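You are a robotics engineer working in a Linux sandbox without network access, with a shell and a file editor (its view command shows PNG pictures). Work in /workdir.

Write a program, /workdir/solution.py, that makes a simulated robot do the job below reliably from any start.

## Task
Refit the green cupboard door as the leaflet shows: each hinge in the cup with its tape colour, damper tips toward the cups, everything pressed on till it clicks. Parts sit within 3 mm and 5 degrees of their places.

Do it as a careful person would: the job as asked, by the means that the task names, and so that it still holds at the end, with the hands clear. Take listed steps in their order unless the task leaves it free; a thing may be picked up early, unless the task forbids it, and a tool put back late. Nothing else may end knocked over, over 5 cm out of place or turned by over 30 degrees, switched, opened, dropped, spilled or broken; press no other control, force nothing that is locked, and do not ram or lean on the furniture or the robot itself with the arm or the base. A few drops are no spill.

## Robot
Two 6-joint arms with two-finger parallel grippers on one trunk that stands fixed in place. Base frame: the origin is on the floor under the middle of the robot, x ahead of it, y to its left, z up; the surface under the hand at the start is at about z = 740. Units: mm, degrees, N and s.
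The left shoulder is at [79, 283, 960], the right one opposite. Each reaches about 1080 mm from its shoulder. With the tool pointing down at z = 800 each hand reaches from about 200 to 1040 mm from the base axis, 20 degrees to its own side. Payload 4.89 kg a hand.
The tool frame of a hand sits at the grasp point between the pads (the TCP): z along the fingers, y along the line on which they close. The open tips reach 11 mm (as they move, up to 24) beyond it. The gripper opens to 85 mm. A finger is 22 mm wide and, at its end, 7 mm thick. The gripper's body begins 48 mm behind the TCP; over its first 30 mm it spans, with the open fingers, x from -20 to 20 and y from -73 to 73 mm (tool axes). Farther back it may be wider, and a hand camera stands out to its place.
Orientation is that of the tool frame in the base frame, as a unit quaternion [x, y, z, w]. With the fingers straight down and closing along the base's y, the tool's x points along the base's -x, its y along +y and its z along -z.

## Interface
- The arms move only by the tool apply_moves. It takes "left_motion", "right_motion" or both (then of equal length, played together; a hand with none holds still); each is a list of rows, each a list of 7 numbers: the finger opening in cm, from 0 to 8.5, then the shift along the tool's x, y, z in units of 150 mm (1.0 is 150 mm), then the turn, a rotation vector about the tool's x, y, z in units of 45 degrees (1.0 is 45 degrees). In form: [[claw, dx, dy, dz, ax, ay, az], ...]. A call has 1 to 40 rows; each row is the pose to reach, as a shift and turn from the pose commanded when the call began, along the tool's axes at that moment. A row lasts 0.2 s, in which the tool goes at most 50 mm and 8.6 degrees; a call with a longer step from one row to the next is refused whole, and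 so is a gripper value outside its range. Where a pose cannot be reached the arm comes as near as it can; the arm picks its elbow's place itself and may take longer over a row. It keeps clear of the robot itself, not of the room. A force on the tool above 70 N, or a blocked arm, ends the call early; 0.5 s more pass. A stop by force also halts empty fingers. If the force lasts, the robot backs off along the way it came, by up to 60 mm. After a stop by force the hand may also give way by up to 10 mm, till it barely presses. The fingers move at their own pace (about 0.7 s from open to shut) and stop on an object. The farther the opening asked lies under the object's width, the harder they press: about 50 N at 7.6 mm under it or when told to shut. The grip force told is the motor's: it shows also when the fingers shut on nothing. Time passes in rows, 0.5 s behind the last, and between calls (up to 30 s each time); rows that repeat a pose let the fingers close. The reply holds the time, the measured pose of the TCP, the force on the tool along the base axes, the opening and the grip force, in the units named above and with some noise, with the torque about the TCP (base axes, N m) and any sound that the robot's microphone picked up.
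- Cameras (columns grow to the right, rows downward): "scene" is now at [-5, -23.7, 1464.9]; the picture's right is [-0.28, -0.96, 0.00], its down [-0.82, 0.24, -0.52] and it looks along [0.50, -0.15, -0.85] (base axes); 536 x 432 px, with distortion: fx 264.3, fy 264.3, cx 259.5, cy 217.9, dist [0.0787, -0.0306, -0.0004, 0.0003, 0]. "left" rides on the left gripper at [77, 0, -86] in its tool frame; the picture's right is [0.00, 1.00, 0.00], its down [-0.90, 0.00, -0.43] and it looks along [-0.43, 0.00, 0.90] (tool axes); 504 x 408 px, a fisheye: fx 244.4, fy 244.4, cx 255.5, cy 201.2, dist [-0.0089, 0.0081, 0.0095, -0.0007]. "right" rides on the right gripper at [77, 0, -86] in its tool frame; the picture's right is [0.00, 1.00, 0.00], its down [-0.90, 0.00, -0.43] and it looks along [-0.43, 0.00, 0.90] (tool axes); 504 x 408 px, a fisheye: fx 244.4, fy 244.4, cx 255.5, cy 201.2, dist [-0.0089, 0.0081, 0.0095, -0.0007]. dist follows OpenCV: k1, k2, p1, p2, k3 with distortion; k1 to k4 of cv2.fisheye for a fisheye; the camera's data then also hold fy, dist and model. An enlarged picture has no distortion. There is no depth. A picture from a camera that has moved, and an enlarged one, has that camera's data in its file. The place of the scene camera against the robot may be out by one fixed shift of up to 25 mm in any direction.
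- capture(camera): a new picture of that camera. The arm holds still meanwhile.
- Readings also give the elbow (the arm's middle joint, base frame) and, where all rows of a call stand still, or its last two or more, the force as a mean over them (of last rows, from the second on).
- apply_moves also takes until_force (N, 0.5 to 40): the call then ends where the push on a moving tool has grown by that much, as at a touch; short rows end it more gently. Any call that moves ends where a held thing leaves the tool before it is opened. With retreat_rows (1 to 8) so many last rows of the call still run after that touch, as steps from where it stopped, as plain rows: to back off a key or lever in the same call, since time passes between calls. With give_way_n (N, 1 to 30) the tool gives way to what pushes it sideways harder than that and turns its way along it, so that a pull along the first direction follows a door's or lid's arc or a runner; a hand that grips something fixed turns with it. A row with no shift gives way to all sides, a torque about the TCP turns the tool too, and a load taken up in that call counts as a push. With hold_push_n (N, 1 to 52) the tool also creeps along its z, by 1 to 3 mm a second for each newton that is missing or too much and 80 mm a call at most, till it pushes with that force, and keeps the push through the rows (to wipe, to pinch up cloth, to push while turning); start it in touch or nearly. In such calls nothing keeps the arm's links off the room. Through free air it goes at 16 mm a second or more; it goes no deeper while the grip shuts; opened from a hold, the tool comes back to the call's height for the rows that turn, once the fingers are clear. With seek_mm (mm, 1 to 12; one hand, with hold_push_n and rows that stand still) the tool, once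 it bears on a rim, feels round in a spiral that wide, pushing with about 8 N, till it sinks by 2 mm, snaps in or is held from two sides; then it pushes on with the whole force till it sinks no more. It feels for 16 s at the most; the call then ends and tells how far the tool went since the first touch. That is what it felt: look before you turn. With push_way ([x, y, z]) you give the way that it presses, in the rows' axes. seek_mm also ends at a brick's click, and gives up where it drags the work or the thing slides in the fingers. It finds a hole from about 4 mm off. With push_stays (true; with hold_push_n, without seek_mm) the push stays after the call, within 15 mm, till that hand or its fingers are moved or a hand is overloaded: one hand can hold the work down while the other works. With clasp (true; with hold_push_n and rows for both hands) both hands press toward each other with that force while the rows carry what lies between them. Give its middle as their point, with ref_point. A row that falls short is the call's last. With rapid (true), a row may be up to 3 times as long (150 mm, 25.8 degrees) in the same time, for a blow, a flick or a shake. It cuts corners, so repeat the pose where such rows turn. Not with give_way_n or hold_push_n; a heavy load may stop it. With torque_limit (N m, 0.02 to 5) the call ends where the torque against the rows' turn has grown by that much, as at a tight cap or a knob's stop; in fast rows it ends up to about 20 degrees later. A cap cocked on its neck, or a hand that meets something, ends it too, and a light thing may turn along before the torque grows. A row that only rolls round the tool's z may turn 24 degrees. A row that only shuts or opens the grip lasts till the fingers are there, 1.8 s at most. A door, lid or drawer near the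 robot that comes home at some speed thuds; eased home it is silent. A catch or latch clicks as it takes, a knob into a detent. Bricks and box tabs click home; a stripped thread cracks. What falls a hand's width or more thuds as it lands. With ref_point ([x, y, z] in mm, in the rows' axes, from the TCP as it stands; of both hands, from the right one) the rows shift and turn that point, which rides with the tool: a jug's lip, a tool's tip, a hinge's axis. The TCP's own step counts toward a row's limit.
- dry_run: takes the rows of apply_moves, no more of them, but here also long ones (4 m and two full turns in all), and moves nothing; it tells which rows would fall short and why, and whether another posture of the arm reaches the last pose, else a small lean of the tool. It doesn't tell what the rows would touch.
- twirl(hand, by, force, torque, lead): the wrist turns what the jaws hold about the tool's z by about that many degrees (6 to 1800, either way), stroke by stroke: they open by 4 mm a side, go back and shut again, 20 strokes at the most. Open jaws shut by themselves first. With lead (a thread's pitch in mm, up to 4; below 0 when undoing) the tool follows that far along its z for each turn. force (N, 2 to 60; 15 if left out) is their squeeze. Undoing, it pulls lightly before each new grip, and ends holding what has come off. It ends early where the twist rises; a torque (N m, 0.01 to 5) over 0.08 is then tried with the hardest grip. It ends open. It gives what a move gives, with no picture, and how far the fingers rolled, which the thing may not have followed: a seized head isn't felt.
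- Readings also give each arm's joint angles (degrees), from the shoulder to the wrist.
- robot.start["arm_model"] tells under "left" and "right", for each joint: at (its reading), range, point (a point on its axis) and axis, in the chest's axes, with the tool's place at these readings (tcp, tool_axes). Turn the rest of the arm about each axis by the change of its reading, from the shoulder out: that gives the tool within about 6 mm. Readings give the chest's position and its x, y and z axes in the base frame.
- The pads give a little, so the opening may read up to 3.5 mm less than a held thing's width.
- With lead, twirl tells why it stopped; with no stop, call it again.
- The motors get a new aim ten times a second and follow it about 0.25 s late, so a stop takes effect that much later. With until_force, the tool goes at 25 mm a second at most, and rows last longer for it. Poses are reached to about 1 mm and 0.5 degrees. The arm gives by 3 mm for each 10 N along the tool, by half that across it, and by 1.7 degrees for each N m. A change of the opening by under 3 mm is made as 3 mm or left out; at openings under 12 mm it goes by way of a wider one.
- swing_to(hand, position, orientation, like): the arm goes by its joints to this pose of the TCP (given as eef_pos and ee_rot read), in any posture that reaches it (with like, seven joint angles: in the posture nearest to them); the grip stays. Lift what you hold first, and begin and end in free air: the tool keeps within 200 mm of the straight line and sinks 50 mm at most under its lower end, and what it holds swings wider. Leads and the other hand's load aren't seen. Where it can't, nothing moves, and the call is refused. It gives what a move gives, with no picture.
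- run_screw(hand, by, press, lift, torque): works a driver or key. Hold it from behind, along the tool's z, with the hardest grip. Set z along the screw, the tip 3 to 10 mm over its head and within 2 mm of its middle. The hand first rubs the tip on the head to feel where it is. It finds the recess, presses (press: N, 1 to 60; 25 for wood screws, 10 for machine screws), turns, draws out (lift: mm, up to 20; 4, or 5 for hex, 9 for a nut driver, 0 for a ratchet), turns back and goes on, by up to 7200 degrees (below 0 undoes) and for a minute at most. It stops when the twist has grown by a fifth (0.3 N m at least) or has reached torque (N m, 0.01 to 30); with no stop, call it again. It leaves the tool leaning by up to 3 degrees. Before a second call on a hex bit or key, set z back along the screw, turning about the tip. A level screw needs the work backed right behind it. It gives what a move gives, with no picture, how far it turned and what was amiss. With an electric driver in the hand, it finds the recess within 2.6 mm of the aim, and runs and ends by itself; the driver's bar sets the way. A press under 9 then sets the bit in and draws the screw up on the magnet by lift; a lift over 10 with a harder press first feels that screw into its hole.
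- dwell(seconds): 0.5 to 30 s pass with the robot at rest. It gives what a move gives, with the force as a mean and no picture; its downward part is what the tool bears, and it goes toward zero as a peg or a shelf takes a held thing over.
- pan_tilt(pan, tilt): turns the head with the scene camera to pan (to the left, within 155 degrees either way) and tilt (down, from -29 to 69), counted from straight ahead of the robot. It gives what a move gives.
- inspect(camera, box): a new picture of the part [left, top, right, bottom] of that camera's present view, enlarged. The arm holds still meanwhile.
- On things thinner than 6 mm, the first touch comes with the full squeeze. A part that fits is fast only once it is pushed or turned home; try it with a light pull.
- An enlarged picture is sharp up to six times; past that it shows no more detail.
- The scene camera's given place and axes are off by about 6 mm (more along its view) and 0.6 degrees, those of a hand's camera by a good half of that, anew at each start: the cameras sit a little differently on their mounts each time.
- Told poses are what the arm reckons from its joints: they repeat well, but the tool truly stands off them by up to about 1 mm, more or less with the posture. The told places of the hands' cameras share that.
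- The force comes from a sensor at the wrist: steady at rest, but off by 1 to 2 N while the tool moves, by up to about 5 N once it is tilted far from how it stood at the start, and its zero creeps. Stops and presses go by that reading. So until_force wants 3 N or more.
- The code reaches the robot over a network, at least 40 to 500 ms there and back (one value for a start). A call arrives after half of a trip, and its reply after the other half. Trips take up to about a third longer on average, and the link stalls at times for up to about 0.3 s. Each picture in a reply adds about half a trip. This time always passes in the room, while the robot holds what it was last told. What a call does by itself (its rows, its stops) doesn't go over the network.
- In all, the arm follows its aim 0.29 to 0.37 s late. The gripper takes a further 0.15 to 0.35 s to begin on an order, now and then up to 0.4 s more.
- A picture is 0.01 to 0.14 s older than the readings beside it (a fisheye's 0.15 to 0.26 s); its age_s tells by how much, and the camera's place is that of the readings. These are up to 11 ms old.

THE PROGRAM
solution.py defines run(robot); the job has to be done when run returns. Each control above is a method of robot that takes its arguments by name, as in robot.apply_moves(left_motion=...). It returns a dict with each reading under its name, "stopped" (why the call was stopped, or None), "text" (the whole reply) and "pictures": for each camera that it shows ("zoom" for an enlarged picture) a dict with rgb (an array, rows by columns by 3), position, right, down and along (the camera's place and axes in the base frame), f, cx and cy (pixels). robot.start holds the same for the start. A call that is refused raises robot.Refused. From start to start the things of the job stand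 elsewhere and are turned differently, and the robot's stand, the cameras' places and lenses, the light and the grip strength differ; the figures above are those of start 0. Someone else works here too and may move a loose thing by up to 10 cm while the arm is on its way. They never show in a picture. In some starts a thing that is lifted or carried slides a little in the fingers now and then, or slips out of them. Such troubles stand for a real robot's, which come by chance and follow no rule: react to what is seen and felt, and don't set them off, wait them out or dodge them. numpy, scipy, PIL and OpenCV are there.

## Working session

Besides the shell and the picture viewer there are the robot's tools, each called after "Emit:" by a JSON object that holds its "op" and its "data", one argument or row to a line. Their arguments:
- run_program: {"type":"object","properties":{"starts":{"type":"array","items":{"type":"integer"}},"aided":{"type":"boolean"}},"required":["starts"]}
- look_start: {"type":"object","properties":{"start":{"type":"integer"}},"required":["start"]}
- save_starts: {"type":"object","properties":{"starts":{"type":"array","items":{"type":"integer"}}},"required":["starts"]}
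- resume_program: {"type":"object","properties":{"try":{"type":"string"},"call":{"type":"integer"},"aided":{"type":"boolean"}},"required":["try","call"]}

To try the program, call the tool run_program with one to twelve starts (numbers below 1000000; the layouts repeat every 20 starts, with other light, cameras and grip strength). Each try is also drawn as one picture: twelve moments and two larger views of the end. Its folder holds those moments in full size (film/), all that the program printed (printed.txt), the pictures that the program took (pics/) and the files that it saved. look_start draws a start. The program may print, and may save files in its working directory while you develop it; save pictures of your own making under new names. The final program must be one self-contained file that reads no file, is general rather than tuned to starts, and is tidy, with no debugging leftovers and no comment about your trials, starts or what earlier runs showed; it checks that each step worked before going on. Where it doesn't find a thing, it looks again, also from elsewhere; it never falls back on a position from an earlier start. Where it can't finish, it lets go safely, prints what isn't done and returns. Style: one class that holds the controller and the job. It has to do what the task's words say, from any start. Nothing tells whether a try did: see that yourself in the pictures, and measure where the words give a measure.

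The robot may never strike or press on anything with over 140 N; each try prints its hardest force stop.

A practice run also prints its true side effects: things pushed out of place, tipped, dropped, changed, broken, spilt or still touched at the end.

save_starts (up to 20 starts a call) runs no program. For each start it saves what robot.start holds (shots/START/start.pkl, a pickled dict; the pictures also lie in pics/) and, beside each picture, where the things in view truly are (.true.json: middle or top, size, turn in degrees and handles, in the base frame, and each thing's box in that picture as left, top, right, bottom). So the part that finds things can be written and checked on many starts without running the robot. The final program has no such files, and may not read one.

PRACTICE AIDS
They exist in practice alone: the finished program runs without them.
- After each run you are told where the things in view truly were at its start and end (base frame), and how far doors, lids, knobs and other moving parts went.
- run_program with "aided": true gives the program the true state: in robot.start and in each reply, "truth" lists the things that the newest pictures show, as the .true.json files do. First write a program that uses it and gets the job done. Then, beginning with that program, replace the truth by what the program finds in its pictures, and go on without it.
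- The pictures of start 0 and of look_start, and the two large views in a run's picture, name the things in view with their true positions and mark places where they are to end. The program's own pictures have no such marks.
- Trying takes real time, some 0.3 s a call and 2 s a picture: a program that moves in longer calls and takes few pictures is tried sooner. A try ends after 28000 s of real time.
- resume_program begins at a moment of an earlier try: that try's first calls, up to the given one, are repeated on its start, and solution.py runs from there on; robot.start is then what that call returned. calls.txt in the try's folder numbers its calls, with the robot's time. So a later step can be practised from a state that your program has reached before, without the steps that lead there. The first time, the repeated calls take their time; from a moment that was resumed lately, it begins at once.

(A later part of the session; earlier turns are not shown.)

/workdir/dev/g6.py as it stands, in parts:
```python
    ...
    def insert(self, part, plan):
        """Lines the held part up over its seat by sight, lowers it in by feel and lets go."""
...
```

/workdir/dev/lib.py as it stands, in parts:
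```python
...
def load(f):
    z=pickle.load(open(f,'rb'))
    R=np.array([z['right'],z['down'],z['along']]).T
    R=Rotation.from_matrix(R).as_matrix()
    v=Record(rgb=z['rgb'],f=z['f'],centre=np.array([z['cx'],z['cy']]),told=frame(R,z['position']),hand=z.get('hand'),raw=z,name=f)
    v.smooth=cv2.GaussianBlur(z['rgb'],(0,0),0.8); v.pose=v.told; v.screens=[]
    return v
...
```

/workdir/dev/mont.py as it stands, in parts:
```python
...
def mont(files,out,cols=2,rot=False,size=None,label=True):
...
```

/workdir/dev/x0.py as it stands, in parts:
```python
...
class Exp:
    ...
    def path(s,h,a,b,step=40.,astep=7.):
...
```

View /workdir/runs/037_start103/film.png

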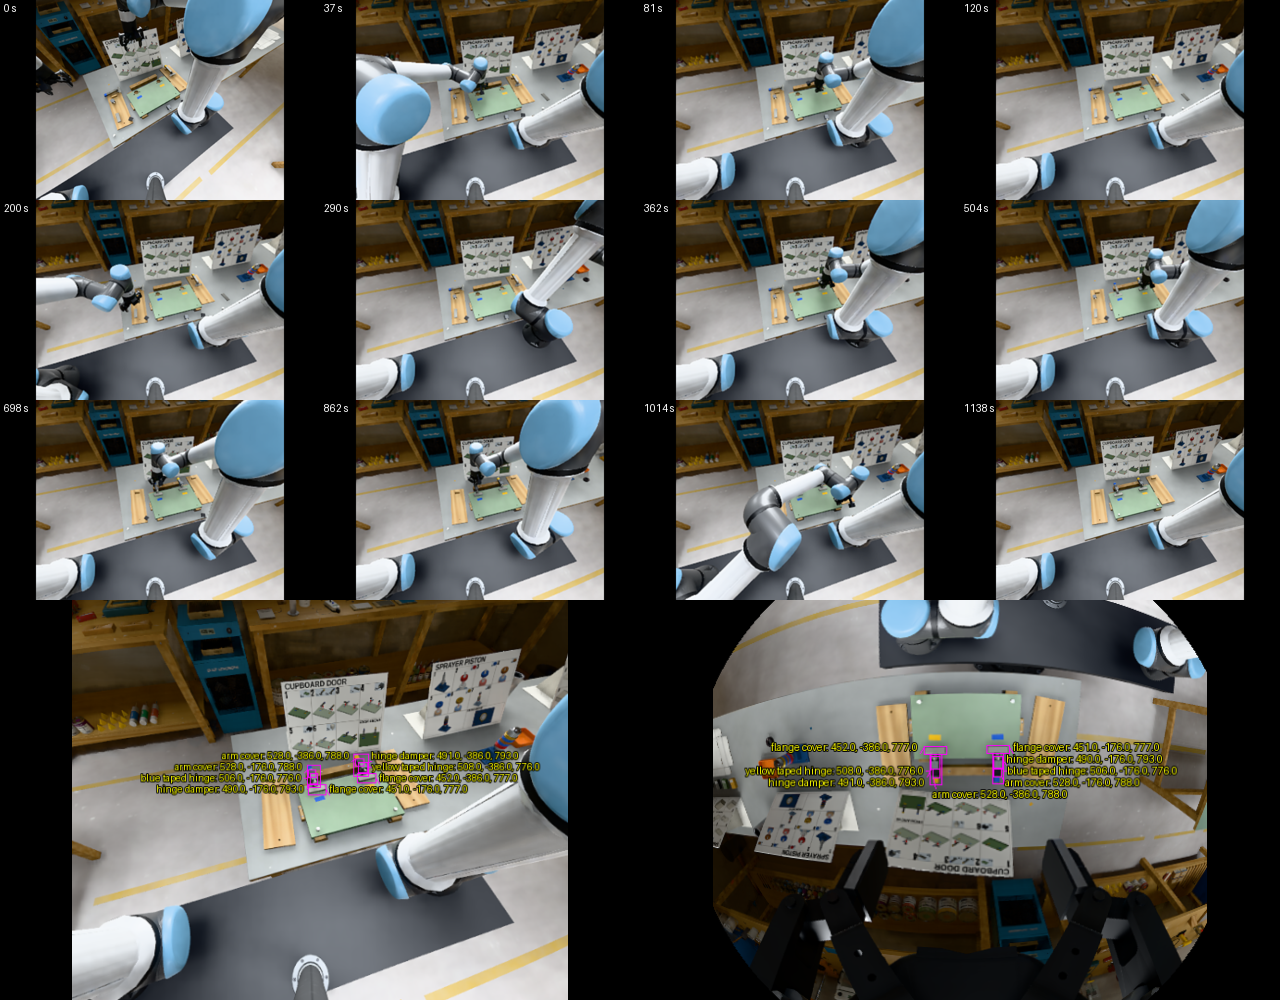

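View /workdir/runs/037_start106/film.png

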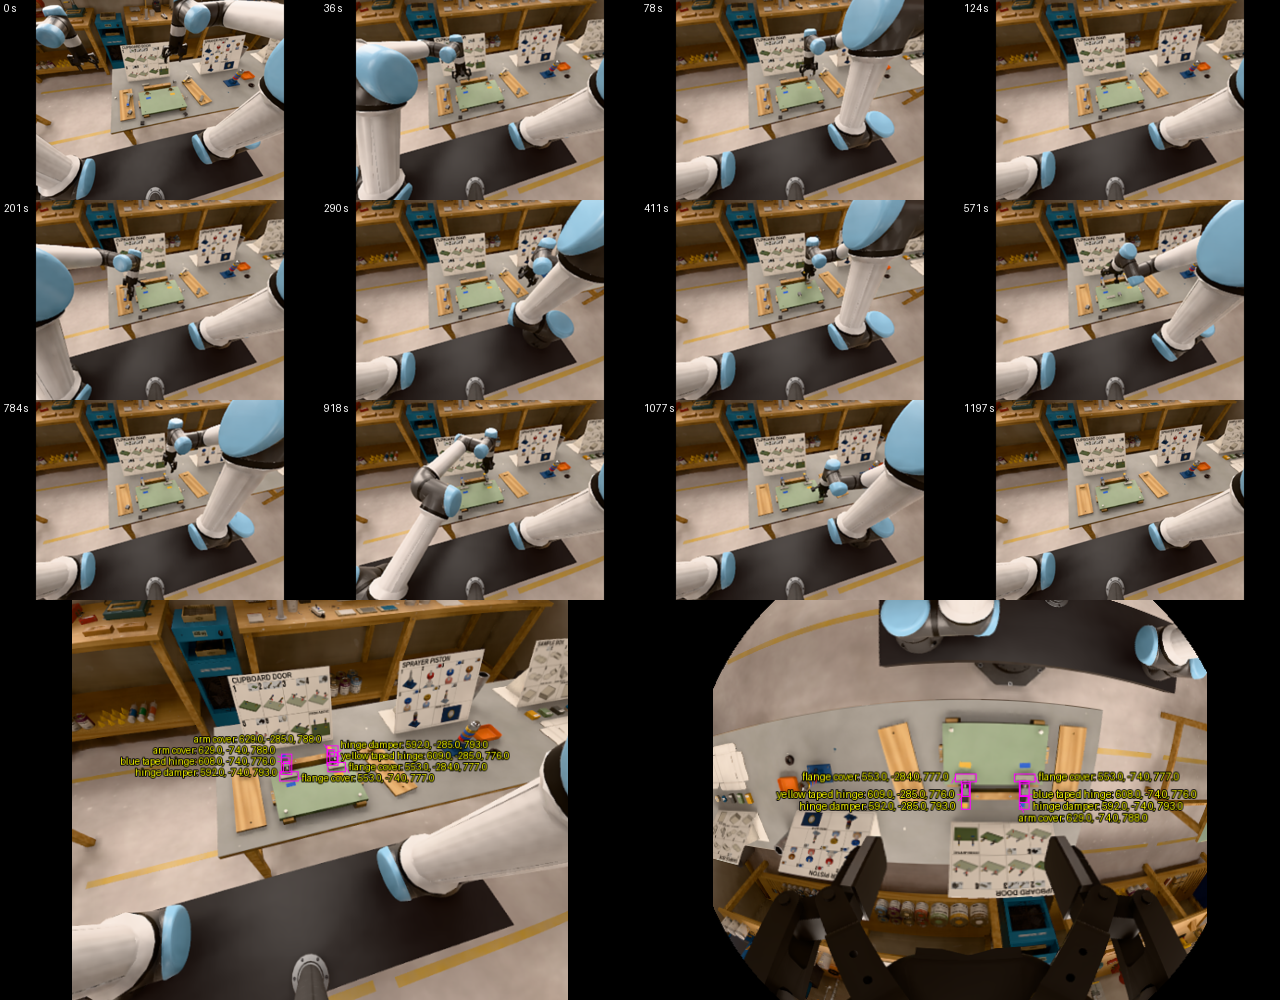

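View /workdir/runs/037_start112/film.png

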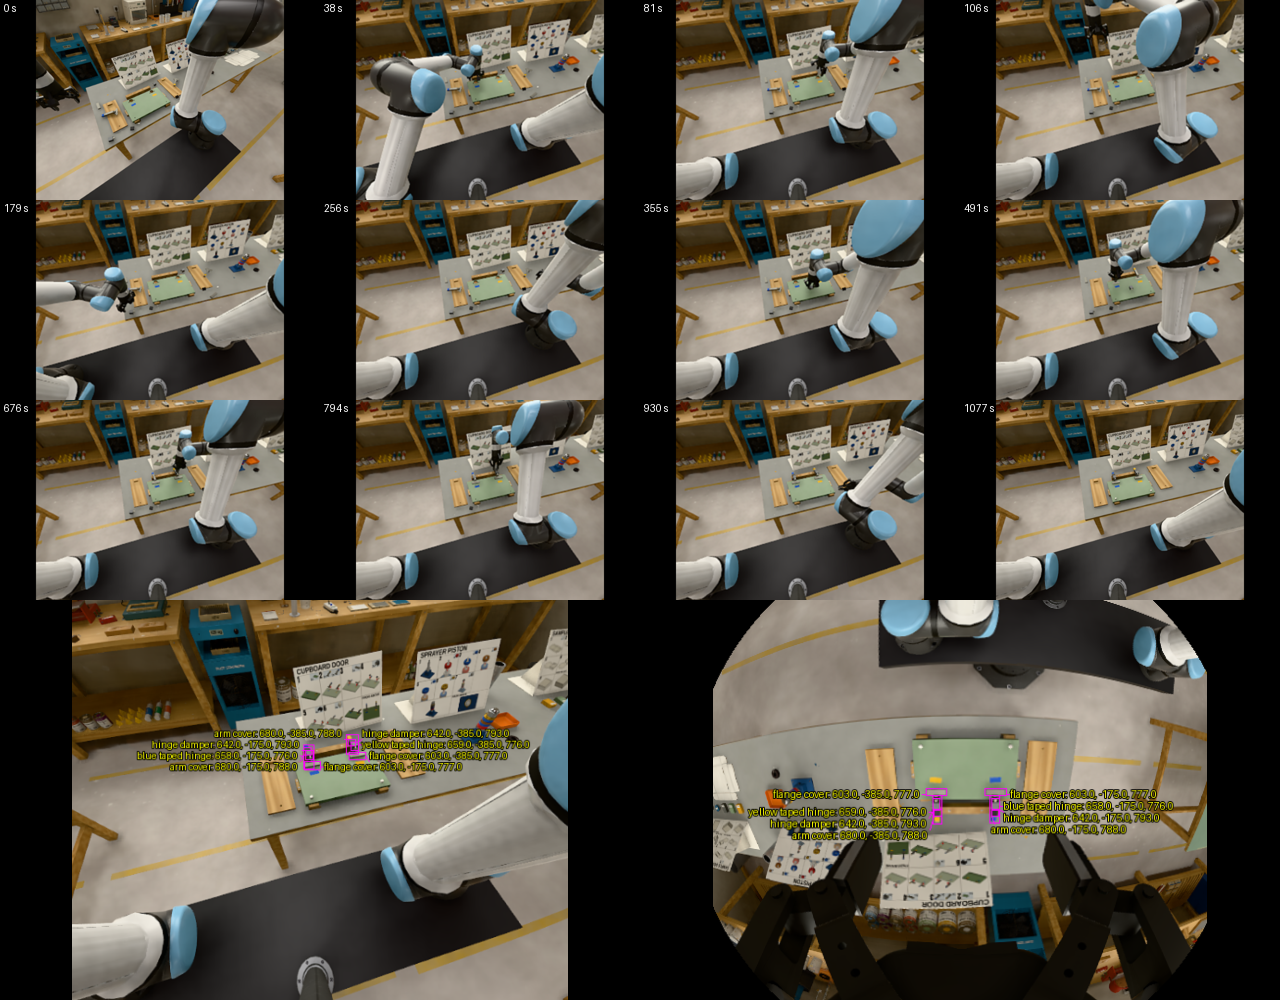

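```bash
cd /workdir; cat > /tmp/rb.py <<'EOF'
import glob,json,sys,cv2,numpy as np
sys.path.insert(0,'/workdir/dev'); from mont import mont
ims=[]
for s in (103,106,112):
    fs=sorted(glob.glob(f'/workdir/runs/037_start{s}/pics/*_zoom.json'),key=lambda f:int(f.split('/')[-1].split('_')[0]))
    def aim(f):
        d=json.load(open(f));p=np.array(d['position']);a=np.array(d['along']);return (p+(775-p[2])/a[2]*a)[:2]
    left=np.mean([aim(f) for f in fs[-3:]],0)
    sel=[f for f in fs if abs(aim(f)[0]-left[0])<45 and 230<left[1]-aim(f)[1]<330][-3:]
    for f in sel:
        print(s,f.split('/')[-1],np.round(aim(f)))
        i=cv2.imread(f[:-5]+'.png'); cv2.putText(i,f'{s} '+f.split('/')[-1][:3],(5,30),0,1,(0,255,255),2); ims.append(i)
mont(ims,'/tmp/m2.png',3,size=300)
EOF
python3 /tmp/rb.py
```

```text
103 591_zoom.json [ 283. -416.]
103 594_zoom.json [ 297. -440.]
103 597_zoom.json [ 285. -444.]
106 612_zoom.json [ 383. -346.]
106 615_zoom.json [ 396. -339.]
106 618_zoom.json [ 383. -316.]
112 584_zoom.json [ 430. -444.]
112 587_zoom.json [ 447. -440.]
112 590_zoom.json [ 436. -416.]
```

View /tmp/m2.png

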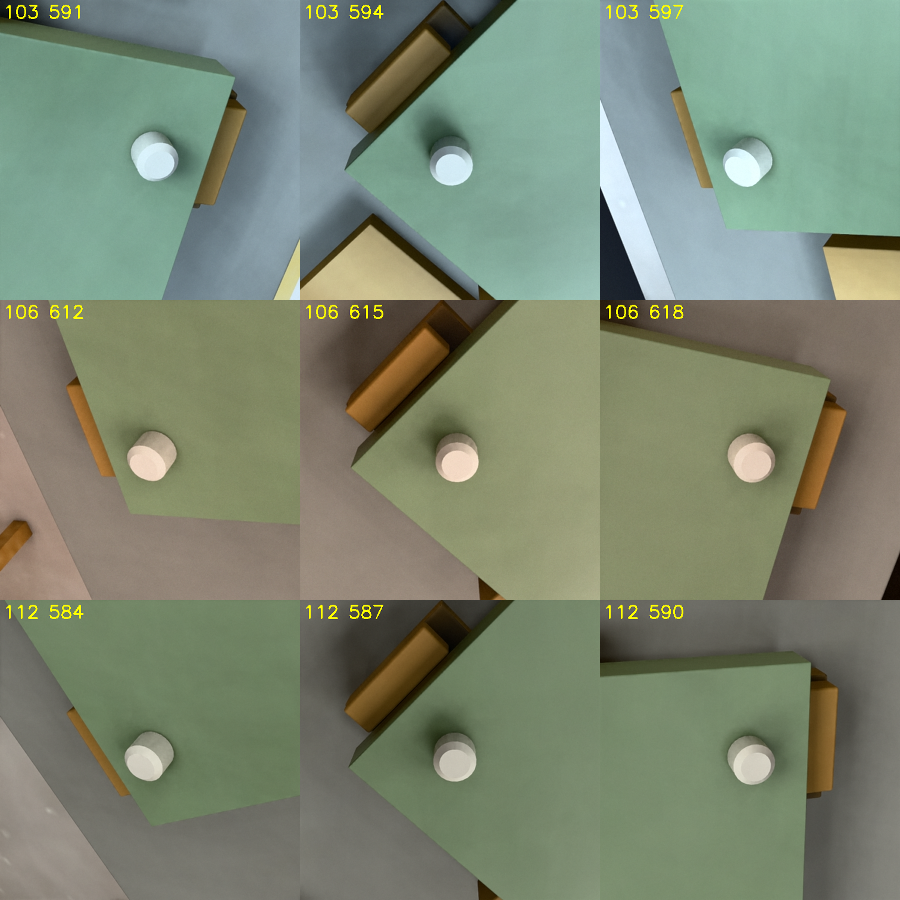

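```bash
cd /workdir; cmp solution.py runs/037_start112/solution.py && echo identical; python3 -m py_compile solution.py && echo compiles; grep -n "truth\|open(\|pickle\|imwrite" solution.py | head
```

```text
identical
compiles
```

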